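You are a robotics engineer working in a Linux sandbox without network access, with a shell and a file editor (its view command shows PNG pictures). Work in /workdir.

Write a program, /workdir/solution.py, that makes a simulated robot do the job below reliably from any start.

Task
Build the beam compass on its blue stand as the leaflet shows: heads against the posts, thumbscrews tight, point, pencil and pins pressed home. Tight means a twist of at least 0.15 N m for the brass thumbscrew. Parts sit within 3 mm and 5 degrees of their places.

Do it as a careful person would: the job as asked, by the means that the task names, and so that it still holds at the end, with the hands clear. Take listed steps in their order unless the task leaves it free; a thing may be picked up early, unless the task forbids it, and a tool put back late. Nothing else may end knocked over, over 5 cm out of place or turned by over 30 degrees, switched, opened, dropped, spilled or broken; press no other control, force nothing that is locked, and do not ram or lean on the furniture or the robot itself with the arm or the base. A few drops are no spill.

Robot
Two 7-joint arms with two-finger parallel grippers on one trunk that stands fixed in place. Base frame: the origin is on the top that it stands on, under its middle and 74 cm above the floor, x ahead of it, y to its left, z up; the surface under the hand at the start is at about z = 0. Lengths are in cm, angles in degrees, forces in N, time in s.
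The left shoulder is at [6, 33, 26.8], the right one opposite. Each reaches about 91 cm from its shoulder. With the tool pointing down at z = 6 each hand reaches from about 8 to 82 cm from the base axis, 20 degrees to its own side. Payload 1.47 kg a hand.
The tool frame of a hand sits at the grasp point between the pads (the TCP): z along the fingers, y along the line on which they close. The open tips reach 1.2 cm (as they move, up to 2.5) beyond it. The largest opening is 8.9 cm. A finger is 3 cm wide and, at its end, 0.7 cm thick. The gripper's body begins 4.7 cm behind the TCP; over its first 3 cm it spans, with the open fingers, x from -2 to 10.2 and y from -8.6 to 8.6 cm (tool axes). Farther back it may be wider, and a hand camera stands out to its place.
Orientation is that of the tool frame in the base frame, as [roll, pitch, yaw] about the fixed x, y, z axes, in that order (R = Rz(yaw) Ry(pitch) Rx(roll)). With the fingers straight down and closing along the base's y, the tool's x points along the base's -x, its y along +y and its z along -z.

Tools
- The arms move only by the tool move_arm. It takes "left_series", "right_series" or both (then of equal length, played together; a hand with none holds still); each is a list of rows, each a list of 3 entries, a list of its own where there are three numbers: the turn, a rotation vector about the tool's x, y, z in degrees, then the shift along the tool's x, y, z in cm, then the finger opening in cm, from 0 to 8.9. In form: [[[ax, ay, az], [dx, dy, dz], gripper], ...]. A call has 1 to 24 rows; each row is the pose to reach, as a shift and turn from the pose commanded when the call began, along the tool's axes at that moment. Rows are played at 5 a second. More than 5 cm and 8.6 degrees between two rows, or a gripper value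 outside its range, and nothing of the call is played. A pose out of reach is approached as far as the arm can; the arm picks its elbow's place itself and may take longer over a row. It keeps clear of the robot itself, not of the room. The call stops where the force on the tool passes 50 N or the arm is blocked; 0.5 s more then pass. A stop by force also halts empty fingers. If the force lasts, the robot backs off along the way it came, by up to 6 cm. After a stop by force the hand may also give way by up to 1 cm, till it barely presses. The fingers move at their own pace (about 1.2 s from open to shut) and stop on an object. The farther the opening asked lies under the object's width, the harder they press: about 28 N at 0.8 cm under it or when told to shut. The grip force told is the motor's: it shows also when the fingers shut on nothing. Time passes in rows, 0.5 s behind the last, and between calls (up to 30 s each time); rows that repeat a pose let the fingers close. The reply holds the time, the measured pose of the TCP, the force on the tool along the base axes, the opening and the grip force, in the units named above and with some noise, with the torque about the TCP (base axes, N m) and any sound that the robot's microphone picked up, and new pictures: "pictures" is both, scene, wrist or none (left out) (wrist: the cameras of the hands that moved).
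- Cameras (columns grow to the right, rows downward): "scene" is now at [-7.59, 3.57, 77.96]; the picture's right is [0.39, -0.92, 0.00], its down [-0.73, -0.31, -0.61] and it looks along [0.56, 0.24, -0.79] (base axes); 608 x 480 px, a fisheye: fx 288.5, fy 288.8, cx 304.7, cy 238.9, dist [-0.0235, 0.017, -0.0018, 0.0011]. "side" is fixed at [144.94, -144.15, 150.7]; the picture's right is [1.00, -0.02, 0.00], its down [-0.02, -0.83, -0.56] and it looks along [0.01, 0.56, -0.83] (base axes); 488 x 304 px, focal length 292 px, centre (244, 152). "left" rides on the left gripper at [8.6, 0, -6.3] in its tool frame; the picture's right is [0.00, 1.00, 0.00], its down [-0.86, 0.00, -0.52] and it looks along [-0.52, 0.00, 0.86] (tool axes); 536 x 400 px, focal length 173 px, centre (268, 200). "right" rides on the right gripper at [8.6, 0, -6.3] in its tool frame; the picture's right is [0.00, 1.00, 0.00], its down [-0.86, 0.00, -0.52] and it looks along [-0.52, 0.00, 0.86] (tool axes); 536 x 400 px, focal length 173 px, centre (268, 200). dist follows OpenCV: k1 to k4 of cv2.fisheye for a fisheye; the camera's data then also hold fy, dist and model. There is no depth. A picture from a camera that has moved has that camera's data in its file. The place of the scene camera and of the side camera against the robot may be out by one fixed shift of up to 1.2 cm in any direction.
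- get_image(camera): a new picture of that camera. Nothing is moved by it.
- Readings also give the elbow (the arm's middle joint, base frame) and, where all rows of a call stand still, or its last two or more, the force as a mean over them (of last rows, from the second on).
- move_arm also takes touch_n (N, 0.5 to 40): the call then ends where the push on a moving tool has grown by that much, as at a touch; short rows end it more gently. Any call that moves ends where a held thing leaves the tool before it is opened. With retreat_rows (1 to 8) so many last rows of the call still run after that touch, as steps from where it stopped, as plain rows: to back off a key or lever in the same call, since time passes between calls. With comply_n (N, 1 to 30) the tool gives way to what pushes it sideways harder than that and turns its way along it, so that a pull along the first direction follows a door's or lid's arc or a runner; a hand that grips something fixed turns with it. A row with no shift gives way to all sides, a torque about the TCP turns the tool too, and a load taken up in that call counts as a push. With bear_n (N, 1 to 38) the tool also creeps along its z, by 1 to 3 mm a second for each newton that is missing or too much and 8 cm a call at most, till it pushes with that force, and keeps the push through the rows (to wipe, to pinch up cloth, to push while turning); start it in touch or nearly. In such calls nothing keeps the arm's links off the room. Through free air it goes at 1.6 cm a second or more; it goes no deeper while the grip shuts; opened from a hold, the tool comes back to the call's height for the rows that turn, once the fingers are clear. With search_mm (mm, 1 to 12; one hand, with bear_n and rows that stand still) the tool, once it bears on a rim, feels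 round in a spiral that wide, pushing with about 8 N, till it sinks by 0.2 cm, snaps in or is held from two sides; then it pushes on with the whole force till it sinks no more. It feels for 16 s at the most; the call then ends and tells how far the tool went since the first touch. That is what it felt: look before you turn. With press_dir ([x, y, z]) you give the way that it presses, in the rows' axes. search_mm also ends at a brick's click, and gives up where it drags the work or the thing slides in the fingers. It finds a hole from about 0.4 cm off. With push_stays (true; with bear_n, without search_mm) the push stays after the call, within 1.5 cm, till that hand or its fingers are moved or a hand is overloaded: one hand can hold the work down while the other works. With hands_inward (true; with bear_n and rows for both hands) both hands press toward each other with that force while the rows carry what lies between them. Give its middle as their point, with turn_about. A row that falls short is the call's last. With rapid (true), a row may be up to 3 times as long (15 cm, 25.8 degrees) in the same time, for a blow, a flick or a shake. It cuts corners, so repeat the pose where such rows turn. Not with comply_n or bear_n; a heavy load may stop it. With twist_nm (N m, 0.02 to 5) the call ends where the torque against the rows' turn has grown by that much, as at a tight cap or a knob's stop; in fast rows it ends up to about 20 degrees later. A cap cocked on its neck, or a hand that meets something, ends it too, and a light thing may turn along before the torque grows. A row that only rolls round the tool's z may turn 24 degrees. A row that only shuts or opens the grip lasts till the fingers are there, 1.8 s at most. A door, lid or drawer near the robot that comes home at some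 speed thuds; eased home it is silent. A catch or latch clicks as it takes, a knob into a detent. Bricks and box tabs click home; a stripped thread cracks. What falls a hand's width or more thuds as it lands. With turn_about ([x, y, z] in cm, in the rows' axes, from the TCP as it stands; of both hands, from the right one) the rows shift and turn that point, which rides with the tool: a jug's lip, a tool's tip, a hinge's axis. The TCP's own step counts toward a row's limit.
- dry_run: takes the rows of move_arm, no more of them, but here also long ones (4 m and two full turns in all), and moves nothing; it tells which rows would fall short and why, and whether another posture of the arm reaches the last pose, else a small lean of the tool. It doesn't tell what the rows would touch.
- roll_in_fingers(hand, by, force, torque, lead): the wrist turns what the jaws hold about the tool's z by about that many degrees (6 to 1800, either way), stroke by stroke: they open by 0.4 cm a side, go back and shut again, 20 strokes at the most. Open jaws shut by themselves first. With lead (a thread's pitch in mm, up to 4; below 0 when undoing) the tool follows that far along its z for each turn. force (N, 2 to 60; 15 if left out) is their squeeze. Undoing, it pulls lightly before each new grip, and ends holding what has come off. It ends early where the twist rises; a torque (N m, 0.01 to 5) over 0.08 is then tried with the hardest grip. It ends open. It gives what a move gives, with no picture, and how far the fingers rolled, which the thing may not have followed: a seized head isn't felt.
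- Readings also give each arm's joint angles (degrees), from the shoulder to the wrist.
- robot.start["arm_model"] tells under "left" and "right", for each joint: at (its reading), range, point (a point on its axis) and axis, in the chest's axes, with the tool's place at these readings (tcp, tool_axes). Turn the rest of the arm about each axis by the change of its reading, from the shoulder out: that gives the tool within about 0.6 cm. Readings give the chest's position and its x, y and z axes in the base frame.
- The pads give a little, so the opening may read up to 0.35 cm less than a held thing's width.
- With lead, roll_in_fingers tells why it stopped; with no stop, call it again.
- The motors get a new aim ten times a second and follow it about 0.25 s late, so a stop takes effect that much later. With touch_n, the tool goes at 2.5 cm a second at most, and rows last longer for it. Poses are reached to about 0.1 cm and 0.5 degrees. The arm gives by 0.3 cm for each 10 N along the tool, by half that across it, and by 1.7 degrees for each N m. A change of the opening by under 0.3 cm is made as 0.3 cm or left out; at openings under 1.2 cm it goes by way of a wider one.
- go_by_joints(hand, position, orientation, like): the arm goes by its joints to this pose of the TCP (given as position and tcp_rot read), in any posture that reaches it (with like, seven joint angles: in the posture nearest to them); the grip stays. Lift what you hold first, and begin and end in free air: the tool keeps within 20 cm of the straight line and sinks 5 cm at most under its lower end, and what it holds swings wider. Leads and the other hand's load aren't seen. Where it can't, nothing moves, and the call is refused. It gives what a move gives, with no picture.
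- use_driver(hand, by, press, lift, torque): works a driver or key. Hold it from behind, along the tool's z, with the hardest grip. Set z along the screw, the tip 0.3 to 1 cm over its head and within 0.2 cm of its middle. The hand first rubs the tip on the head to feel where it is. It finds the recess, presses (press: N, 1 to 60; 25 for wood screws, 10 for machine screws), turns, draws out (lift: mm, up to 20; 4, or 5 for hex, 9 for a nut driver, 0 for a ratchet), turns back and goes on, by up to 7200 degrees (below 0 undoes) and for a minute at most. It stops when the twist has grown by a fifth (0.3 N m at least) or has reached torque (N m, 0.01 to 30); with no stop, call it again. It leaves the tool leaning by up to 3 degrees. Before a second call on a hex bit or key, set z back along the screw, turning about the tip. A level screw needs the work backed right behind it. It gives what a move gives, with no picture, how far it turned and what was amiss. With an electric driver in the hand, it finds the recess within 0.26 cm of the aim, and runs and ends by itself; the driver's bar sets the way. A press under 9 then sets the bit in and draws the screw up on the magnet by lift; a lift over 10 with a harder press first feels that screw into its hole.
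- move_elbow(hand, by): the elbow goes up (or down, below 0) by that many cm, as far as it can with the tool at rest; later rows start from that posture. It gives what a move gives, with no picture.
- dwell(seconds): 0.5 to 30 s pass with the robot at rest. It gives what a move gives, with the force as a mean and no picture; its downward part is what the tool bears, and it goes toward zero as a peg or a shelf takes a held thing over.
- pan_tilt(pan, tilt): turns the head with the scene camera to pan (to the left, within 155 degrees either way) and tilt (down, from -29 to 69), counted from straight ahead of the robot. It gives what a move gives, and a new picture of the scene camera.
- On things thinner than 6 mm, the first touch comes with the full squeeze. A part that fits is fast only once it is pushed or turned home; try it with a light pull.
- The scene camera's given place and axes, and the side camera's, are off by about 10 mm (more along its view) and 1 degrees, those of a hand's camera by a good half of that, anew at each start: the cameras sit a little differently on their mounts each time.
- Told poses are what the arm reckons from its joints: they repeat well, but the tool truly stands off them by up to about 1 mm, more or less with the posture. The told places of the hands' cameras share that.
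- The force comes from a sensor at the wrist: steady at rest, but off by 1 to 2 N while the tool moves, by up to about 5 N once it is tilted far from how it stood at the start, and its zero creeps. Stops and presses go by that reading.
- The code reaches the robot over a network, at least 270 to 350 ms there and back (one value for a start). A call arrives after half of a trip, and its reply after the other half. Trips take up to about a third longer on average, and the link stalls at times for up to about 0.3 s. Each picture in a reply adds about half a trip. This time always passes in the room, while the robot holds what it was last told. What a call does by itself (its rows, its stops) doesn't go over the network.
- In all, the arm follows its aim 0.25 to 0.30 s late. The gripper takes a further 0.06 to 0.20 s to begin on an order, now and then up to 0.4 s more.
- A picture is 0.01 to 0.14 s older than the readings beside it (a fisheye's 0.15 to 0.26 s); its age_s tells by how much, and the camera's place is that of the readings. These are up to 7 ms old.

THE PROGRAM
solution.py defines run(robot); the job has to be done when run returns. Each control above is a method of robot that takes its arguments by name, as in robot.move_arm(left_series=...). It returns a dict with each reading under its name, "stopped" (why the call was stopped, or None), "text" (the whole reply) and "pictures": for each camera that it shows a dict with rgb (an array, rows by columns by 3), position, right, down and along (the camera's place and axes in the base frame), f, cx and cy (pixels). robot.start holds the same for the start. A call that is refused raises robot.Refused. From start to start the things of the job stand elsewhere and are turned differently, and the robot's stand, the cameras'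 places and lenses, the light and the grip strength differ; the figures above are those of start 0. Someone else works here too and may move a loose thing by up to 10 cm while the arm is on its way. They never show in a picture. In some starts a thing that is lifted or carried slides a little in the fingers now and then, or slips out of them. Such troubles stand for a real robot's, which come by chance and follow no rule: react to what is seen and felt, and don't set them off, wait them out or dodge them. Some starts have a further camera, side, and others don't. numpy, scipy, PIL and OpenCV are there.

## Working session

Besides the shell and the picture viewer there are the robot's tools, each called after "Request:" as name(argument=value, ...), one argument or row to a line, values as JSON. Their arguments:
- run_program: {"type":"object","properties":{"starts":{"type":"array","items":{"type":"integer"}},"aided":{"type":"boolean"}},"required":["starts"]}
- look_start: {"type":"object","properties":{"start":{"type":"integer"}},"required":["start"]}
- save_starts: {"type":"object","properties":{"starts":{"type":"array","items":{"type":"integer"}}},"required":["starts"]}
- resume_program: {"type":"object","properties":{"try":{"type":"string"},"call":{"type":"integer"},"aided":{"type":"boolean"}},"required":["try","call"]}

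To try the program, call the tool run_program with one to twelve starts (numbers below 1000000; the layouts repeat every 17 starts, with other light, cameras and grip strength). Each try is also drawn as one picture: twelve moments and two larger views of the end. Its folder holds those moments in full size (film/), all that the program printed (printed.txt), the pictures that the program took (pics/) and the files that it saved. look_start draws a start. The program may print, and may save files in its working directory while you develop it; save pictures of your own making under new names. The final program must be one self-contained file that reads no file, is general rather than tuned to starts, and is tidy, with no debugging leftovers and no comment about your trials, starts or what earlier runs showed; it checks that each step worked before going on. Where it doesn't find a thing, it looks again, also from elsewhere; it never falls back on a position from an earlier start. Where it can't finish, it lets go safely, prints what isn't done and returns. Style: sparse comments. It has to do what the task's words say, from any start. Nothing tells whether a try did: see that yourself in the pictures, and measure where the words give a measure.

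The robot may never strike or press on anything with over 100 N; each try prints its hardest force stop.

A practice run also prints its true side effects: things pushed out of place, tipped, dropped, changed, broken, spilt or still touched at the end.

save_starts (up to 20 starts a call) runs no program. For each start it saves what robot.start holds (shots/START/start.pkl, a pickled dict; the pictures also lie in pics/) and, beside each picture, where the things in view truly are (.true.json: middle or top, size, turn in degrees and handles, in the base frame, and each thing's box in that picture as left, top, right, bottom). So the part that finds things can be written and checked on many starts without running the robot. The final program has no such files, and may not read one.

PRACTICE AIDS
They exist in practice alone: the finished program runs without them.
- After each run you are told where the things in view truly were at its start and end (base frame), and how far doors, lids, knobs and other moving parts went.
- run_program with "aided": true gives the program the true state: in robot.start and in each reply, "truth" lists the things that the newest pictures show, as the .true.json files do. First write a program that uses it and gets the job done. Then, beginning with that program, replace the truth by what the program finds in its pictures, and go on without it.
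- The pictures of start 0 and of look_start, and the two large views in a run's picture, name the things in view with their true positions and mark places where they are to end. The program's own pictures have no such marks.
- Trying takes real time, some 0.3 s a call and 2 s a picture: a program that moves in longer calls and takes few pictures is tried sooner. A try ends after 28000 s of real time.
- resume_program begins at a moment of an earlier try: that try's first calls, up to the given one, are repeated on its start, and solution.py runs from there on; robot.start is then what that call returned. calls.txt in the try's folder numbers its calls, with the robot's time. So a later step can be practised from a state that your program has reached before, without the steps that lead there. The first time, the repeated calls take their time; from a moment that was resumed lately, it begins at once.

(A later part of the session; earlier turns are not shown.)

View /workdir/d/o.png

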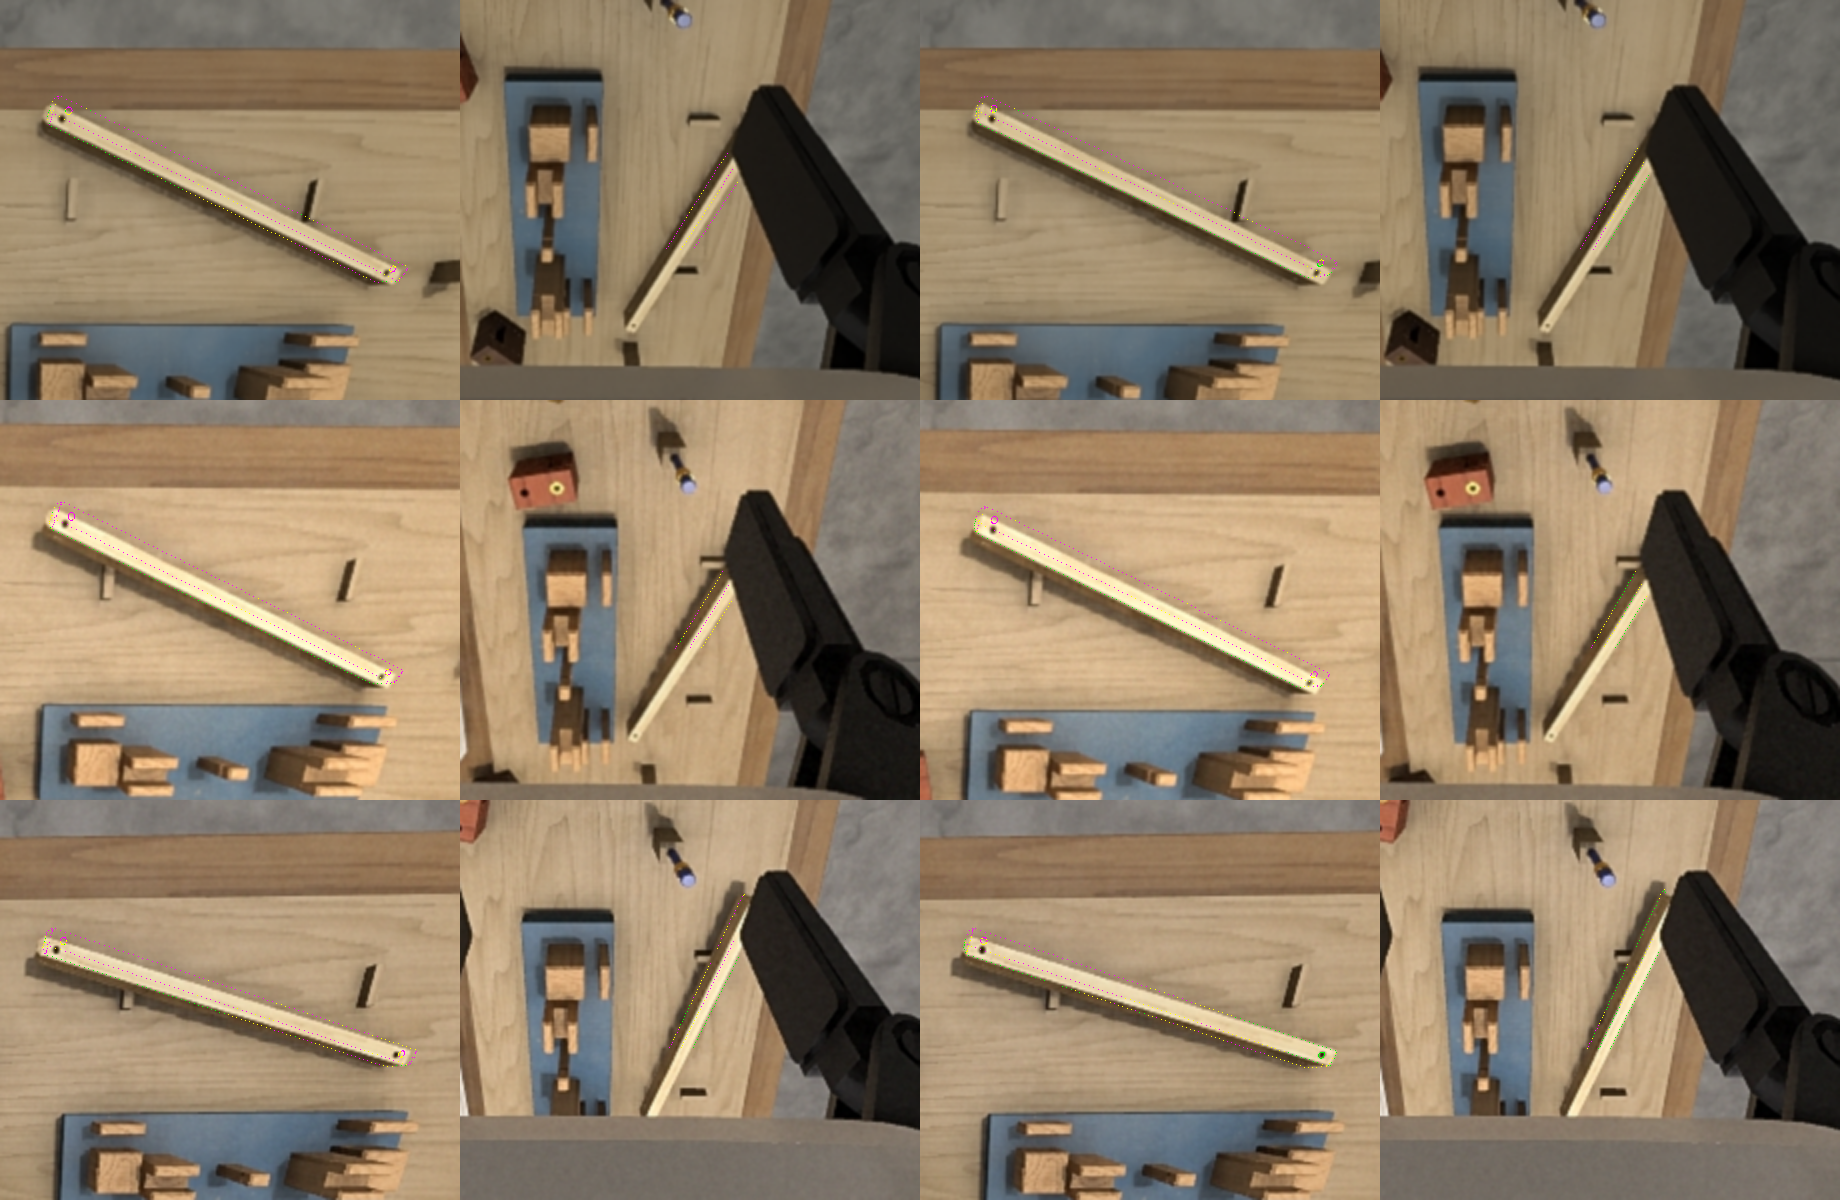

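```bash
cd /workdir; ls; ls src dev; cat src/a_geom.py src/b_arm.py
```

```text
d
d2
d3
d4
dev
pics
runs
shots
solution.py
src
start0
tab.py
v
dev:
ba.py
base0.py
c1.py
cal2.pkl
cal29.pkl
chroma.py
colours.pkl
dims.py
dump.py
ex1.py
ex2.py
ex3.py
ex4.py
fake.py
kin0.py
lab.py
m2.py
meas.py
t_cal.py
t_col.py
t_dims.py
t_dims2.py
t_dims3.py
t_dims4.py
t_fp.py
t_loc.py
t_plan.py
t_str.py
t_v.py
t_wall.py
up.py
wall.py
x1.py
x10.py
x11.py
x12.py
x13.py
x2.py
x3.py
x4.py
x5.py
x6.py
x7.py
x8.py
x9.py
xworld.py

src:
a_geom.py
b_arm.py
c_sight.py
d_things.py
"""Builds the beam compass: beam, heads, thumbscrews, point and pencil, pins.

Lengths are in cm and angles in degrees. A pose is a 4x4 matrix in the base frame.
"""
import itertools
import math

import cv2
import numpy as np
from scipy.spatial.transform import Rotation

X, Y, Z = np.eye(3)


class Trouble(Exception):
    """A step did not work out; it may be tried again."""


# ---------------------------------------------------------------- poses

def shift(x=0., y=0., z=0.):
    pose = np.eye(4)
    pose[:3, 3] = x, y, z
    return pose


def turn(vector):
    pose = np.eye(4)
    pose[:3, :3] = cv2.Rodrigues(np.radians(np.asarray(vector, float)))[0]
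    return pose


def down(yaw, tilt=0., roll=0.):
    """Fingers down, camera toward yaw; tilt raises the camera's side."""
    return turn(Z * yaw) @ turn(X * 180) @ turn(Y * tilt) @ turn(X * roll)


def inverse(pose):
    return np.linalg.inv(pose)


def place(pose, points):
    return np.asarray(points, float) @ pose[:3, :3].T + pose[:3, 3]


def step_to(start, goal):
    """Turn and shift from start to goal, along the axes of start."""
    step = inverse(start) @ goal
    return Rotation.from_matrix(step[:3, :3]).as_rotvec(degrees=True), step[:3, 3]


def line(start, goal, cm, degrees):
    spin, move = step_to(start, goal)
    count = max(1, math.ceil(norm(move) / cm), math.ceil(norm(spin) / degrees))
    return [start @ shift(*move * k / count) @ turn(spin * k / count) for k in range(1, count + 1)]


def euler(pose):
    yaw = azimuth(pose[:3, 0])
    rest = turn(Z * -yaw) @ pose
    return [math.degrees(math.atan2(-rest[1, 2], rest[1, 1])), math.degrees(math.atan2(-rest[2, 0], rest[0, 0])), yaw]


def norm(vectors):
    return np.linalg.norm(vectors, axis=-1)


def unit(vectors):
    return vectors / np.maximum(norm(vectors), 1e-9)[..., None]


def azimuth(vector):
    return math.degrees(math.atan2(vector[1], vector[0]))


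def angle(a, b):
    return math.degrees(math.acos(np.clip(unit(a) @ unit(b), -1, 1)))


def wrap(degrees):
    return (degrees + 180) % 360 - 180


def block(pose, low, high, round=False):
    """An obstacle, square or round about its z: the pose of its middle and its half sizes."""
    low, high = np.array(low, float), np.array(high, float)
    return pose @ shift(*(low + high) / 2), np.abs(high - low)[int(round):] / 2


def clearance(balls, blocks):
    """Least gap between balls (..., n, 4: middle and radius) and blocks."""
    least = np.full(balls.shape[:-2], 20.)
    for pose, half in blocks:
        local = np.abs((balls[..., :3] - pose[:3, 3]) @ pose[:3, :3])
        out = (local if len(half) == 3 else np.stack([norm(local[..., :2]), local[..., 2]], -1)) - half
        gap = norm(np.maximum(out, 0)) + np.minimum(out.max(-1), 0) - balls[..., 3]
        least = np.minimum(least, gap.min(-1))
    return least


def carry(poses, balls):
    """Balls (n, 4) of a frame, at each of its poses (..., 4, 4)."""
    middles = balls[:, :3] @ np.swapaxes(poses[..., :3, :3], -1, -2) + poses[..., None, :3, 3]
    return np.concatenate([middles, np.broadcast_to(balls[:, 3:], middles.shape[:-1] + (1,))], -1)


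# ---------------------------------------------------------------- arms

OPEN = 8.9
GIVE = np.array([.015, .015, .03])
# Balls (ahead, inward, up, radius) round links 1 to 6, from the shoulder, with all joints at zero.
LINKS = [[(0, 6.5, 0, 6.2), (4.9, 10.9, 0, 1.7), (-4.9, 10.9, 0, 1.7)],
         [(0, 6.2, 5, 6.4), (0, 5.5, 10, 6.4), (0, 3, 15, 6), (0, 0, 20, 5.5)],
         [(2, 0, 27, 7.5)],
         [(4, 0, 33, 8), (0, 0, 41, 6.5), (-2.5, 0, 48, 5.5)],
         [(-2.5, 0, 55, 5.5), (-2.5, 0, 63.6, 7)],
         [(-10.1, 0, 63.6, 5.5), (-10.1, 0, 70, 4.5)]]
PALM = [(0, 2.5, -7.3, 3.2), (0, -2.5, -7.3, 3.2), (0, 1.5, -12, 4.3), (0, -1.5, -12, 4.3), (0, 0, -16, 4.8),
        (-3.8, 0, -10, 2.7), (9, 0, -7.4, 3), (6, 0, -10.5, 1.6)]


def tip(opening):
    """How far the fingertips reach beyond the TCP."""
    return math.sqrt(5.5 ** 2 - (opening / 2 - .9) ** 2) - 2.95


def hand_balls(opening):
    half, end = opening / 2, tip(opening)
    outline = [(.3, .3, .35), (.3, 1.1, .35), (.6, 2.2, .65), (.7, 3.4, .8), (1.4, 4.8, 1), (2.4, 6.3, 1.2), (3.4, 7.6, 1.4)]
    fingers = [(x * (1.6 - r), y * (half + out), end - back, r)
               for out, back, r in outline for y in (-1, 1) for x in ((-1, -.5, 0, .5, 1) if r < .5 else (-1, 0, 1))]
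    return np.array(fingers + PALM)


class Chain:
    """Kinematics of one arm, for many postures at once."""

    def __init__(self, model, chest):
        self.low, self.high = np.array(model['range'], float).T
        self.points, self.axes = np.array(model['point']) + chest, unit(np.array(model['axis'], float))
        self.tool = shift(*np.array(model['tcp']) + chest)
        self.tool[:3, :3] = Rotation.from_matrix(np.array(model['tool_axes']).T).as_matrix()
        self.twists = np.zeros((7, 4, 4))
        self.twists[:, :3, :3] = np.cross(np.eye(3), self.axes[:, None])
        self.twists[:, :3, 3] = np.cross(self.points, self.axes)
        self.zero = np.array(model['at'], float)
        upright = self.links(np.zeros(7))
        shoulder = place(upright[0], self.points[1])
        mirror = np.array([1, -np.sign(shoulder[1]), 1, 1])
        self.balls = [carry(inverse(link) @ shift(*shoulder), np.array(balls) * mirror)
                      for link, balls in zip(upright, LINKS)]

    def links(self, joints):
        angles = np.radians(joints - self.zero)[..., None, None]
        frames = np.eye(4) + np.sin(angles) * self.twists + (1 - np.cos(angles)) * (self.twists @ self.twists)
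        for k in range(1, 7):
            frames[..., k, :, :] = frames[..., k - 1, :, :] @ frames[..., k, :, :]
        return frames

    def pose(self, joints):
        return self.links(joints)[..., 6, :, :] @ self.tool

    def body(self, joints):
        frames = self.links(joints)
        return np.concatenate([carry(frames[..., k, :, :], balls) for k, balls in enumerate(self.balls)], -2)

    def solve(self, pose, joints, rounds):
        """Least joint motion toward the pose; also tells which postures got there."""
        joints = joints.copy()
        for _ in range(rounds):
            frames = self.links(joints)
            tool = frames[:, 6] @ self.tool
            axes = np.einsum('nkij,kj->nki', frames[..., :3, :3], self.axes)
            points = np.einsum('nkij,kj->nki', frames[..., :3, :3], self.points) + frames[..., :3, 3]
            spin = np.cross(tool[:, :3, :3], pose[:3, :3], axisa=1, axisb=0).sum(1) / 2
            error = np.hstack([pose[:3, 3] - tool[:, :3, 3], 20 * spin])
            jacobian = np.concatenate([np.cross(axes, tool[:, None, :3, 3] - points), 20 * axes], -1)
            square = np.swapaxes(jacobian, 1, 2) @ jacobian + .3 * np.eye(6)
            change = np.degrees(jacobian @ np.linalg.solve(square, error[..., None]))[..., 0]
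            joints += change / np.maximum(1, np.abs(change).max(1) / 25)[:, None]
        return joints, np.abs(self.pose(joints) - pose).max((1, 2)) < .02

    def postures(self, pose, near):
        seeds = [[j1, j2, j3, 115, j5, j6, j7]
                 for j1, j2, j3 in ((20, 0, 0), (45, -5, -25), (70, -20, -50), (95, -35, -70), (120, -45, -80),
                                    (145, -45, -100), (60, 30, -45), (85, 30, -75))
                 for j5, j6 in ((0, 70), (90, 80), (-90, 80), (0, -40)) for j7 in (-120, 0, 120)]
        joints, good = self.solve(pose, np.array(seeds + [near], float), 30)
        joints = wrap(joints[good])
        joints = joints[(self.margin(joints) > 3) & (joints[:, 0] > 15)]
        return joints[np.unique(np.round(joints / 12), axis=0, return_index=True)[1]]

    def margin(self, joints):
        return np.minimum(joints - self.low, self.high - joints).min(-1)


class Arm:
    def __init__(self, robot, side, world):
        self.robot, self.side, self.world = robot, side, world
        self.sign = 1 if side == 'left' else -1
        self.chain = Chain(robot.start['arm_model'][side], np.array(robot.start['chest position']))
        self.opening, self.load, self.other, self.camera = OPEN, np.zeros((0, 4)), None, np.eye(4)
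        self.read(robot.start)

    def read(self, reply):
        self.reply = reply
        self.pose = shift(*reply[self.side + '_position'])
        self.pose[:3, :3] = Rotation.from_euler('xyz', reply[self.side + '_tcp_rot'], degrees=True).as_matrix()
        self.joints = np.array(reply[self.side + '_joint angles'], float)
        self.force = np.array(reply[self.side + '_contact_force'], float)
        self.width, self.aim = reply[self.side + '_width'], self.pose
        return reply

    def play(self, poses, **options):
        """Rows count from the commanded pose, so that is tracked beside the measured one."""
        rows = [[*(part.tolist() for part in step_to(self.aim, pose)), self.opening] for pose in poses]
        stopped = self.read(self.robot.move_arm(**{self.side + '_series': rows}, **options))['stopped']
        spin, move = step_to(poses[-1], self.pose)
        trust = 1 if stopped or 'bear_n' in options or 'comply_n' in options or norm(move) > .2 or norm(spin) > 1 else .3
        self.aim = poses[-1] @ shift(*move * trust) @ turn(spin * trust)
        return stopped

    def move(self, goal, cm=3., hold=1, **options):
        """Straight to the goal; tells why it stopped early, if it did."""
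        while True:
            poses = line(self.aim, goal, cm, 7.5) + [goal] * hold
            stopped = self.play(poses[:24], **options)
            if stopped or len(poses) <= 24:
                return stopped

    def go(self, goal, cm=3.):
        stopped = self.move(goal, cm)
        if stopped:
            raise Trouble(f'the {self.side} hand was stopped: {stopped}')

    def settle(self, goal, cm=2.):
        for _ in range(3):
            self.go(goal, cm)
            spin, move = step_to(self.pose, goal)
            if norm(move) < .07 and norm(spin) < .35:
                return
        if norm(move) > .3 or norm(spin) > 2:
            raise Trouble(f'the {self.side} hand falls short of its aim')

    def grip(self, opening):
        rows = 2 + math.ceil(abs(opening - self.width) * .7)
        self.opening = float(opening)
        self.play([self.aim] * rows)

    def bear(self, newtons, rows, way=-Z, **options):
        stopped = self.play([self.aim] * rows, bear_n=newtons, press_dir=(way @ self.aim[:3, :3]).tolist(), **options)
        if not stopped:
            self.aim = self.aim @ shift(*-(self.force @ self.aim[:3, :3]) * GIVE)
        return stopped

    def balls(self, joints):
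        hand = np.vstack([hand_balls(self.opening), self.load])
        return np.concatenate([self.chain.body(joints), carry(self.chain.pose(joints), hand)], -2)

    def obstacles(self):
        other = self.other.balls(self.other.joints)
        return self.world.blocks() + [(shift(*ball[:3]), np.full(3, ball[3])) for ball in other if ball[3] > 1.3]

    def strain(self, joints, blocks):
        """Cost of postures: near a joint's limit, folded up, or close to something."""
        room = clearance(self.chain.body(joints), blocks)
        margin = self.chain.margin(joints)
        return (np.maximum(0, 25 - margin) ** 2 / 8 + np.maximum(0, joints[..., 3] - 145) / 2
                + 8 * np.maximum(0, 4 - room) ** 2 + 1000 * ((room < 0) | (margin < 4)))

    def follow(self, joints, poses, blocks):
        """Postures along straight moves through the poses, and the worst cost on the way."""
        track, lost = [joints], np.zeros(len(joints), bool)
        for start, goal in zip(poses, poses[1:]):
            for pose in line(start, goal, 4, 12):
                joints, good = self.chain.solve(pose, joints, 4)
                track.append(joints)
                lost |= ~good
        track = np.array(track)
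        return track, self.strain(track, blocks).max(0) + 1000 * lost

    def options(self, poses, blocks):
        """Postures at the first pose from which the others can be reached, best first."""
        joints = self.chain.postures(poses[0], self.joints)
        if not len(joints):
            return joints, np.zeros(0)
        cost = (self.follow(joints, poses, blocks)[1] + (np.abs(joints[:, 0] - 80) + np.abs(joints[:, 2] + 55)) / 15
                + 15 * (joints[:, 5] < 15))
        order = np.argsort(cost)
        return joints[order], cost[order]

    def effort(self, *poses):
        return min(self.options(poses, self.obstacles())[1], default=1000.)

    def reach(self, *poses, detours=2):
        """Through free air to the first pose, in a posture that suits the moves to the others."""
        blocks = self.obstacles()
        joints, cost = self.options(poses, blocks)
        if not len(joints) or cost[0] >= 1000:
            raise Trouble(f'the {self.side} arm has no posture for a move')
        hand = np.vstack([hand_balls(self.opening), self.load])
        needed = min(1.5, clearance(carry(np.array([self.pose, poses[0]]), hand), blocks).min() - .1)
        straight = np.array(line(self.pose, poses[0], 1.5, 6))
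        if (clearance(carry(straight, hand), blocks).min() > needed and self.joints[0] > 15
                and self.follow(self.joints[None], (self.pose,) + poses, blocks)[1][0] < cost[0] + 4):
            return self.go(poses[0], 4.)
        joints, cost = joints[cost < cost[0] + 40][:16], cost[cost < cost[0] + 40][:16]
        track = self.joints + np.linspace(0, 1, 25)[:, None, None] * (joints - self.joints)
        body = self.chain.body(track)
        room, shoulder = clearance(body, blocks), clearance(body[..., :len(LINKS[0]), :], blocks).min(0)
        free = ((room.min(0) > np.minimum(min(1, room[0, 0] - .3), shoulder - .3))
                & (clearance(carry(self.chain.pose(track), hand), blocks).min(0) > needed))
        cost = cost + np.abs(joints - self.joints).max(1) / 15 + 4 * np.maximum(0, np.minimum(3, shoulder) - room.min(0)) ** 2
        for posture in joints[free][np.argsort(cost[free])][:3]:
            try:
                self.read(self.robot.go_by_joints(hand=self.side, position=poses[0][:3, 3].tolist(),
                                                  orientation=euler(poses[0]), like=posture.tolist()))
            except self.robot.Refused:
                continue
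            if self.reply['stopped']:
                raise Trouble(f'the {self.side} arm was stopped: {self.reply["stopped"]}')
            self.aim = poses[0]
            return
        if not detours:
            raise Trouble(f'the {self.side} arm finds no free way')
        if detours == 2:
            self.go(shift(z=np.clip(24 - self.pose[2, 3], 0, 10)) @ self.pose)
        else:
            self.reach(shift(z=np.clip(30 - poses[0][2, 3], 0, 12)) @ poses[0], *poses, detours=0)
            return self.go(poses[0])
        self.reach(*poses, detours=detours - 1)

    def park(self):
        self.reach(shift(40, 38 * self.sign, 28) @ down(0))
```

```bash
cd /workdir; cat src/c_sight.py src/d_things.py
```

```text
# ---------------------------------------------------------------- shapes

def circle(radius, z, x=0., y=0.):
    angles = np.arange(24) * math.pi / 12
    return np.column_stack([x + radius * np.cos(angles), y + radius * np.sin(angles), np.full(24, z)])


def rod(colour, radius, low, high, foot=None):
    return colour, circle(foot or radius, low), circle(radius, high)


def box(colour, low, high):
    corners = [(low[0], low[1]), (high[0], low[1]), (high[0], high[1]), (low[0], high[1])]
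    return colour, *(np.array([(x, y, z) for x, y in corners], float) for z in (low[2], high[2]))


def facing(rim):
    return unit(np.cross(rim[1] - rim[0], rim[2] - rim[1]))


def behind(planes, eye, points, grow):
    slope = (points - eye) @ planes[:, :3].T + 1e-9
    crossing = (planes[:, 3] + grow - planes[:, :3] @ eye) / slope
    return np.where(slope < 0, crossing, 0).max(1) < np.where(slope > 0, crossing, 1).min(1).clip(None, 1)


class Shape:
    """Convex solids (colour, lower rim, upper rim) and flat marks (colour, rim), with points along their edges."""

    def __init__(self, solids, marks=(), step=.2):
        edges, self.planes = [], []
        for colour, lower, upper in solids:
            middle = (lower + upper).mean(0) / 2
            faces = np.vstack([unit(np.cross(np.roll(lower, -1, 0) - lower, upper - lower)), facing(lower), facing(upper)])
            anchors = np.vstack([lower, lower[0], upper[0]])
            faces *= np.sign(((anchors - middle) * faces).sum(1))[:, None]
            self.planes.append(np.column_stack([faces, (faces * anchors).sum(1)]))
            for k in range(len(lower)):
                before = (k - 1) % len(lower)
                edges += [(lower[before], lower[k], faces[before], faces[-2], middle, colour),
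                          (upper[before], upper[k], faces[before], faces[-1], middle, colour),
                          (lower[k], upper[k], faces[before], faces[k], middle, colour)]
        for colour, rim in marks:
            edges += [(rim[k - 1], rim[k], facing(rim), -facing(rim), rim.mean(0), colour) for k in range(len(rim))]
        counts = np.array([math.ceil(norm(edge[1] - edge[0]) / step) for edge in edges])
        start, end, self.face, self.back, self.middle, self.colour = (np.repeat(column, counts, 0) for column in zip(*edges))
        self.span = (end - start) / np.repeat(counts, counts)[:, None]
        self.points = start + self.span * np.concatenate([np.arange(count) + .5 for count in counts])[:, None]
        fold = (self.face * self.back).sum(1)
        self.sharp, self.weight = np.abs(fold) < .7, np.where(fold < -.99, 3, 1)
        self.hulls = [np.vstack(solid[1:]) for solid in solids]
        self.corners = np.vstack(self.hulls)
        self.centre = (self.corners.min(0) + self.corners.max(0)) / 2
        self.open = ~self.inside(self.points + unit(self.face + self.back) * .03, .005)

    def blocks(self, pose):
        return [block(pose, hull.min(0), hull.max(0), len(hull) > 8) for hull in self.hulls]

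    def balls(self):
        balls = []
        for hull in self.hulls:
            half = np.ptp(hull, axis=0) / 2
            axis = np.eye(3)[half.argmax()] * half
            radius = norm(half - axis)
            balls += [(*hull.mean(0) + axis * share, radius) for share in np.linspace(-.8, .8, int(half.max() / radius) + 2)]
        return np.array(balls)

    def inside(self, points, depth):
        return np.any([(points @ planes[:, :3].T < planes[:, 3] - depth).all(1) for planes in self.planes], 0)

    def outline(self, eye):
        """Indices of the points seen from the eye, and which of them border a solid or a mark."""
        face, back = (((eye - self.points) * normals).sum(1) > 0 for normals in (self.face, self.back))
        seen = np.flatnonzero(self.open & ((face != back) | (face & self.sharp)))
        for planes in self.planes:
            seen = seen[~behind(planes, eye, self.points[seen], -.02)]
        return seen, (face != back)[seen]


def fingers(width):
    half, end = max(width, 0) / 2, tip(np.clip(width, 0, OPEN))
    rims = [box('', (-1.55, half + near, end - back), (1.55, half + far, 0))[1]
            for near, far, back in ((0, .75, 0), (0, 1.9, 3.9), (.6, 3.2, 5), (2.5, 6, 8.5))]
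    return Shape([('', a * (1, side, 1), b * (1, side, 1)) for a, b in zip(rims, rims[1:]) for side in (-1, 1)], step=9)


# ---------------------------------------------------------------- pictures

def ramp(values, none, full):
    return np.clip((values - none) / (full - none), 0, 1)


def sample(image, pixels):
    pixels = pixels.astype(np.float32)
    return cv2.remap(image, pixels[..., 0], pixels[..., 1], cv2.INTER_LINEAR, borderMode=cv2.BORDER_REPLICATE)


# How well a pixel suits a material, from its redness, blueness and lightness against the board's.
COLOURS = {
    'blue': lambda r, b, l: ramp(b - r, .25, .55),
    'wood': lambda r, b, l: ramp(b - r, .45, .1),
    'paper': lambda r, b, l: ramp(b - r, 0, .2),
    'pale': lambda r, b, l: ramp(l, -1.2, .6) * ramp(b - r, .6, .35) * 2.5,
    'red': lambda r, b, l: ramp(r + b / 2, .15, .3),
    'dark': lambda r, b, l: ramp(r + .7 * b - .04 * l, .05, .13) * ramp(r + b / 2, .33, .23) * ramp(r, -.05, .05) * ramp(l, -.1, -.4),
    'brass': lambda r, b, l: ramp(b + r, -.06, -.3),
    'black': lambda r, b, l: ramp(b - r - l / 3, 0, .6) * ramp(b - r, .55, .4) * ramp(l, -.1, -.5),
    'pencil': lambda r, b, l: ramp(r + b, .08, .3) * ramp(b, .1, .35),
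    'steel': lambda r, b, l: ramp(b - r, 0, .25) * ramp(b - r, .6, .45),
    'hole': lambda r, b, l: ramp(l, .5, -3) * 4,
}


class Shot:
    """A picture of a hand's camera, with the things that may block its view."""

    def __init__(self, arm, picture, screens=()):
        self.arm, self.hand, self.f = arm, arm.pose, picture['f']
        self.middle = np.array([picture['cx'], picture['cy']]) - .5
        self.mount = np.vstack([np.column_stack([picture[key] for key in ('right', 'down', 'along', 'position')]), (0, 0, 0, 1)])
        self.rgb = cv2.GaussianBlur(picture['rgb'].astype(np.float32), (0, 0), .6)
        self.maps, self.screens = {}, []
        for shape, pose in [(fingers(arm.width), self.hand), *screens]:
            for planes, hull in list(zip(shape.planes, shape.hulls))[shape is BOARD:]:
                pixels = self.pixels(place(pose, hull))
                self.screens.append((shape, inverse(pose), planes, pixels.min(0) - 15, pixels.max(0) + 15))
        red, green, blue = cv2.split(cv2.GaussianBlur(np.log(picture['rgb'].astype(np.float32) + 6), (0, 0), .8))
        tint = np.dstack([red - green, blue - green, green])
        board = np.mgrid[30:59:2, -36:37:2, 1:2].reshape(3, -1).T
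        board = board[self.sees(board)]
        if len(board) > 40:
            seen = sample(tint, self.pixels(board)[None])[0]
            warm = seen[seen[:, 0] - seen[:, 1] > np.percentile(seen[:, 0] - seen[:, 1], 75) - .15]
            arm.board = np.append(np.median(warm[:, :2], 0), np.percentile(warm[:, 2], 65))
        self.tint = cv2.split(tint - arm.board.astype(np.float32))

    @property
    def camera(self):
        return self.mount @ self.arm.camera

    def map(self, colour):
        if colour not in self.maps:
            self.maps[colour] = COLOURS[colour](*self.tint).astype(np.float32)
        return self.maps[colour]

    def pixels(self, points):
        local = place(inverse(self.camera), points)
        return local[..., :2] / np.maximum(local[..., 2:], .01) * self.f + self.middle

    def sees(self, points, but=None):
        pixels, eye = self.pixels(points), self.camera[:3, 3]
        seen = ((pixels > 4) & (pixels < (self.rgb.shape[1] - 5, self.middle[1] + .72 * self.f))).all(1)
        least, most = pixels[seen].min(0, initial=1e9), pixels[seen].max(0, initial=-1e9)
        for shape, back, planes, low, high in self.screens:
            if shape is not but and low[0] < most[0] and low[1] < most[1] and high[0] > least[0] and high[1] > least[1]:
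                seen[seen] = ~behind(planes, place(back, eye), place(back, points[seen]), .1)
        return seen

    def share(self, shape, pose):
        return self.sees(place(pose, shape.points[::7]), shape).mean()

    def streaks(self, shape, colour, length, breadth, z, count):
        """The clearest patches of this colour and size at height z on the table: (clearness, place, direction)."""
        cell = .25
        grid = np.stack(np.meshgrid(np.arange(10, 64, cell), np.arange(-62, 62, cell), [z], indexing='ij'), -1)[:, :, 0]
        seen = self.sees(grid[2::4, 2::4].reshape(-1, 3), shape).reshape(len(grid) // 4, -1).repeat(4, 0).repeat(4, 1)
        plan = sample(self.map(colour), np.clip(self.pixels(grid), -1, 1e3))
        disc = cv2.getStructuringElement(cv2.MORPH_ELLIPSE, (int(breadth / cell) * 2 + 1,) * 2)
        plan = ramp(cv2.morphologyEx(plan, cv2.MORPH_TOPHAT, disc), .05, .3 if colour == 'pale' else .7) * seen
        radius = int(length / cell / 2) + 10
        offsets = np.mgrid[-radius:radius + 1, -radius:radius + 1].transpose(1, 2, 0) * cell
        best, heading = np.zeros(plan.shape), np.zeros(plan.shape)
        for yaw in np.linspace(0, 180, int(2 * length + 2), endpoint=False):
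            along, across = np.abs(offsets @ turn(Z * yaw)[:2, :2]).transpose(2, 0, 1)
            body = ramp(along, length / 2 + cell, length / 2) * np.exp(-4.5 * (across / breadth) ** 2)
            beyond = np.maximum(along - length / 2, across - breadth / 2)
            rim = ((beyond > .5) & (beyond < 1.5)) * (1 + 2 * (across < breadth / 2))
            response = cv2.filter2D(plan, -1, body / body.sum() - 1.5 * rim / rim.sum())
            heading[response > best], best = yaw, np.maximum(best, response)
        peaks = (best == cv2.dilate(best, np.ones((13, 13)))) & (best > .1)
        return sorted(zip(best[peaks], grid[peaks], heading[peaks]), key=lambda streak: -streak[0])[:count]

    def edges(self, shape, pose, reach):
        """For each edge point in view: its place, the pixels it moves per cm, the offset, clearness and length of its match."""
        camera = self.camera
        seen, border = shape.outline(place(inverse(pose), camera[:3, 3]))
        free = self.sees(place(pose, shape.points[seen]), shape)
        seen, border = seen[free], border[free]
        if not len(seen):
            return np.zeros((0, 3)), np.zeros((0, 3)), *np.zeros((3, 0))
        points = place(pose, shape.points[seen])
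        pixels = self.pixels(points)
        along = self.pixels(points + shape.span[seen] @ pose[:3, :3].T * .01) - pixels
        out = unit(along[:, ::-1] * (1, -1) * 1e3)
        out *= np.sign(((pixels - self.pixels(place(pose, shape.middle[seen]))) * out).sum(1))[:, None]
        offsets = np.arange(-round(4 * reach) - 5, round(4 * reach) + 5.5) / 2
        grid = pixels[:, None] + offsets[:, None] * out[:, None]
        side = out[:, None, ::-1] * (.7, -.7)
        rgb = (sample(self.rgb, grid + side) + sample(self.rgb, grid - side)) / 2
        slope = norm(rgb[:, 4:-2] - rgb[:, 2:-4])
        contrast = slope / (norm(rgb[:, 6:] + rgb[:, :-6]) / 2 + 30)
        clear = contrast / (contrast + .04) * np.where(border, 1, .4)[:, None]
        for colour in set(shape.colour[seen][border]):
            rows = border & (shape.colour[seen] == colour)
            suits = sample(self.map(colour), grid[rows])
            clear[rows] *= .25 + .75 * ramp(suits[:, :-6] - suits[:, 6:], 0, .4)
        before, peak, after = slope[:, :-2], slope[:, 1:-1], slope[:, 2:]
        where = offsets[4:-4] + (after - before) / np.maximum(2 * peak - before - after, 1e-3) / 4
        clear = clear[:, 1:-1] * (peak >= before) * (peak > after)
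        best = np.arange(len(seen)), (clear * np.exp(-.5 * (where / reach) ** 2)).argmax(1)
        depth = (points - camera[:3, 3]) @ camera[:3, 2]
        rate = np.column_stack([out * self.f, -((pixels - self.middle) * out).sum(1)]) / depth[:, None] @ camera[:3, :3].T
        length = norm(along) * np.where(border, 100, 40) * shape.weight[seen]
        return points, rate, np.where(clear[best] > 0, where[best], 0), clear[best], length


def match(shape, pose, shots):
    """Share of the edges in view that lie on edges of the pictures."""
    offset, clear, length = (np.concatenate(column) for column in list(zip(*(shot.edges(shape, pose, 1) for shot in shots)))[2:])
    return (clear * np.exp(-.5 * (offset / .8) ** 2)) @ length / (length.sum() + 10)


def fit(shape, pose, shots, doubt, reaches=(4, 3, 2, 1.5, 1, 1), axes=np.eye(4), camera=None):
    """Moves the pose onto the pictures' edges. doubt: how far it may be off along and about the axes (cm, degrees).

    With camera (doubts of the same kind) the camera's seat on the hand is corrected as well.
    """
    frame = shift(*place(pose, shape.centre) - axes[:3, 3]) @ axes
    arm, seat, start = shots[0].arm, shots[0].arm.camera, inverse(frame) @ pose
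    stiffness = np.diag(1 / np.array([*doubt, *(camera or ())], float) ** 2)
    change = np.zeros(len(stiffness))
    for reach in reaches:
        rows = []
        for shot in shots:
            points, rate, offset, clear, length = shot.edges(shape, pose, reach)
            frames = [(frame @ shift(*change[:3]), rate)] + [(shot.camera, -rate)] * bool(camera)
            rows.append(np.column_stack([part @ about[:3, :3] for about, push in frames
                                         for part in (push, np.radians(np.cross(points - about[:3, 3], push)))]
                                        + [offset, clear * length]))
        rows = np.vstack(rows)
        slopes, offset, step = rows[:, :-2], rows[:, -2], np.zeros(len(change))
        for _ in range(4):
            weighted = slopes.T * rows[:, -1] / (1 + ((offset - slopes @ step) / (.45 * reach)) ** 2) ** 2 / reach ** 2
            step = np.linalg.solve(weighted @ slopes + stiffness, weighted @ offset - stiffness @ change)
        change += step
        pose = frame @ shift(*change[:3]) @ turn(change[3:6]) @ start
        if camera:
            arm.camera = seat @ shift(*change[6:9]) @ turn(change[9:])
    return pose


# ---------------------------------------------------------------- the things

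def pair(colour, low, high):
    return [box(colour, np.multiply(low, (1, side, 1)), np.multiply(high, (1, side, 1))) for side in (-1, 1)]


def window(half, y, low, high):
    return np.array([(-half, y, low), (half, y, low), (half, y, high), (-half, y, high)])


def head_shape(colour, bore):
    return Shape([box(colour, (-1.39, -1.49, 0), (3.89, 1.49, 3.6))],
                 [('brass', circle(.56, 3.6)), ('hole', circle(.28, 3.6)), ('hole', circle(bore, 3.6, 2.8)), ('hole', circle(bore, 0, 2.8)),
                  *(('hole', window(.65, side * 1.49, .75, 2.65)) for side in (-1, 1))], .25)


# The stand's frame lies on the table under the key, with y along the beam; the board's frame is alike.
STAND = Shape([box('blue', (-4, -15, 1.3), (5, 15, 2.63)), box('wood', (-.49, -.86, 2.63), (.49, .86, 6.92)),
               *pair('wood', (-1.49, 5.5, 2.63), (1.49, 8.95, 6.64)), *pair('wood', (.63, 5.5, 6.64), (1.49, 8.95, 8.01)),
               *pair('wood', (-1.49, 5.5, 6.64), (-.63, 8.95, 8.01)), *pair('wood', (-1.4, 8.95, 2.63), (2.1, 12.6, 5.63)),
               *pair('wood', (3.51, 8.95, 2.63), (4.38, 12.6, 5.6))], step=.4)
HOLDERS = [(-.5, 31, 2.5), (9.5, 31, 1.9), (9.5, 23, 4.3)]
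BOARD = Shape([box('pale', (-10.5, -42, 0), (21.5, 42, .9)), *pair('pale', (13.5, 9.7, .9), (16.5, 10.3, 1.8)),
               *(solid for x, y, z in HOLDERS for solid in pair('pale', (x - .88, y - .88, .9), (x + .88, y + .88, z)))], step=.8)
LEAFLET = Shape([box('paper', (-.3, -21, 0), (0, 21, 29.7))], step=1)
BEAM = Shape([box('pale', (-.6, -15.85, 0), (.6, 15.85, 1.8)),
              *(('pale', window(.6, side * 15.85, 0, 1.8), window(.34, side * 16.2, .25, 1.55)) for side in (-1, 1))],
             [('hole', circle(.24, 1.8, 0, side * 14.8)) for side in (-1, 1)], .4)
RED_HEAD, DARK_HEAD = head_shape('red', .39), head_shape('dark', .29)
SCREW = Shape([rod('brass', .27, .04, 2.05), rod('brass', .44, 2.05, 3.15), rod('brass', 1.2, 3.15, 4.17)])
PIN = Shape([rod('black', .25, 0, .87), rod('black', .58, .87, 2), rod('black', .4, 2, 2.18, .58)])
POINT = Shape([rod('steel', .26, 0, .8, .04), rod('steel', .26, .8, 6.25), rod('steel', .58, 6.25, 8)])
PENCIL = Shape([rod('wood', .35, 0, 1, .04), rod('pencil', .35, 1, 6.2), rod('brass', .59, 6.2, 6.9), rod('pencil', .54, 6.9, 8)])


class Part:
    """patch: colour, length, breadth and middle of what shows from above. ups: what may point up at rest.

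    pinches: middle, closing line and width of each way to hold it, and how far the fingertips go past that middle.
    """

    def __init__(self, name, side, shape, patch, ups, pinches, holder=None):
        self.name, self.side, self.shape, self.ups, self.pinches, self.holder = name, side, shape, ups, pinches, holder
        self.colour, self.length, self.breadth, self.spot = patch
        self.round = len(shape.hulls[0]) > 8
        self.pose = self.grip = None

    @property
    def place(self):
        return place(self.pose, self.spot)

    def resting(self, up, yaw, point, floor):
        pose = turn(Z * yaw) @ turn(unit(np.cross(up, Z) + 1e-6 * Y) * angle(up, Z))
        return shift(*point[:2] - place(pose, self.spot)[:2], floor - place(pose, self.shape.corners)[:, 2].min()) @ pose

    def refine(self, pose, shots, reaches=(3, 2, 1.5, 1, 1)):
        if self.shape is BEAM:
            return fit(BEAM, pose, shots, (1, 2, 1, 3, .1, 3), reaches, pose)
        return fit(self.shape, pose, shots, (1.5, 1.5, .3, 2, 2, 20), reaches)


def lying(slope):
    return X * math.cos(math.radians(slope)) + Z * math.sin(math.radians(slope))


def make_parts():
    parts = {'beam': Part('the beam', 'left', BEAM, ('pale', 32, 1.2, (0, 0, .9)), [Z, X, -Z],
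                          [((0, 0, .9), X, 1.2, .6), ((0, 0, .9), Z, 1.8, .3)])}
    for side, sign, colour, head in (('right', -1, 'dark', DARK_HEAD), ('left', 1, 'red', RED_HEAD)):
        parts['head', side] = Part(f'the {colour} head', side, head, (colour, 5, 3.5, (1.25, 0, 1.8)), [Z, -Z, Y, -Y, X, -X],
                                   [((1.25, .4 * sign, 1.8), X, 5.3, 1.35), ((1.25, 0, 1.8), Y, 3, 1.2)])
        parts['screw', side] = Part(f'the {side} thumbscrew', side, SCREW, ('brass', 2.5, 2.4, (0, 0, 3.5)), [lying(16), -Z],
                                    [((0, 0, 3.65), Y, 2.4, .95)], HOLDERS[0])
        parts['pin', side] = Part(f'the {side} pin', side, PIN, ('black', 1.8, 1.2, (0, 0, 1.3)), [X, -Z],
                                  [((0, 0, 1.5), Y, 1.2, .5)], HOLDERS[1])
    parts['tip', 'right'] = Part('the point', 'right', POINT, ('steel', 7, .8, (0, 0, 4.5)), [lying(5)],
                                 [((0, 0, 7.1), Y, 1.2, .6)], HOLDERS[2])
    parts['tip', 'left'] = Part('the pencil', 'left', PENCIL, ('pencil', 7, .9, (0, 0, 4.5)), [lying(5)],
                                [((0, 0, 7.1), Y, 1.15, .6)], HOLDERS[2])
    return parts


class World:
    """What is known of the table, the board, the stand, the leaflet and the parts."""

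    def __init__(self):
        self.board = self.stand = self.leaflet = None
        self.parts = make_parts()

    def things(self, but=()):
        things = [(BOARD, self.board), (STAND, self.stand), (LEAFLET, self.leaflet)]
        things += [(part.shape, part.pose) for part in self.parts.values() if part.grip is None and part not in but]
        return [(shape, pose) for shape, pose in things if pose is not None]

    def blocks(self, but=()):
        base = np.eye(4)
        wall = 63 if self.board is None else self.board[1, 3] + 68.5
        blocks = [block(base, (-50, -99, -9), (64, 99, 0)), block(base, (-50, wall, 0), (99, 199, 99)),
                  block(base, (-50, -99, 0), (-21, 99, 99)), block(base, (-6, -5, 0), (4, 5, 99))]
        if self.leaflet is None:
            blocks += [block(shift(27, 0, .9) @ turn(Y * -30), (-.5, -27, 0), (0, 27, 30)), block(base, (25, -50, 0), (61, 50, 9))]
        return blocks + [part for shape, pose in self.things(but) for part in shape.blocks(pose)]

    def floor(self, point):
        for (shape, pose), top in (((STAND, self.stand), 2.65), ((BOARD, self.board), .9)):
            local, hull = place(inverse(pose), point)[:2], shape.hulls[0][:, :2]
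            if (local > hull.min(0)).all() and (local < hull.max(0)).all():
                return top
        return 0.

    def holder(self, part):
        x, y, _ = part.holder
        return self.board @ shift(x, y if part.side == 'left' else -y, .9)

    def score(self, part, pose, shots):
        """How well the pictures show the part lying loose at this pose; over .3 is a sighting."""
        if part.holder and norm(pose[:3, 3] - self.holder(part)[:3, 3]) < .8 and pose[2, 2] > .99:
            return match(part.shape, pose, shots) * (1.6 if part.shape is POINT else 1)
        points = place(pose, part.shape.points[::3])
        sunk = np.any([shape.inside(place(inverse(at), points), .2) for shape, at in self.things([part]) if shape is not part.shape], 0)
        share = max(shot.share(part.shape, pose) for shot in shots)
        return match(part.shape, pose, shots) * ramp(share, -.2, .7) * ramp(sunk.mean(), .2, 0)

    def guesses(self, part, shots, heights):
        """Groups of poses that the part may have, a group for each place where it seems to be."""
        groups, places = [[self.holder(part)]] if part.holder else [], []
        for shot, z in itertools.product(shots, heights):
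            count = 6 if part.colour in ('black', 'steel') else 2
            for _, point, yaw in shot.streaks(part.shape, part.colour, part.length, part.breadth, z + part.breadth * .6, count):
                if all(norm(point - known) > 1.2 for known in places):
                    places.append(point)
                    floor = self.floor(point) if z == heights[0] and part.shape is not BEAM else z
                    yaws = [yaw + 90] if part.shape is BEAM else [yaw, yaw + 180] if part.length > 6 else range(0, 360, 45)
                    groups.append([part.resting(up, yaw, point, floor) for up in part.ups
                                   for yaw in ([0] if part.round and abs(up[2]) > .9 else yaws)])
        return groups

    def sightings(self, part, shots, wanted=lambda point: True, heights=(.9,)):
        """Poses at which the pictures show the part, with their scores, best first."""
        found = []
        for group in self.guesses(part, shots, heights):
            point = place(group[0], part.spot)
            if wanted(point):
                views = sorted(shots, key=lambda shot: norm(shot.camera[:3, 3] - point) / (.1 + shot.share(part.shape, group[0])))[:2]
                rough = [part.refine(pose, views, (8, 5, 3, 2)) for pose in group]
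                rough.sort(key=lambda pose: -match(part.shape, pose, views))
                found += [(self.score(part, pose, views), pose) for pose in (part.refine(pose, views) for pose in rough[:4])]
        return sorted(found, key=lambda sighting: -sighting[0])
```

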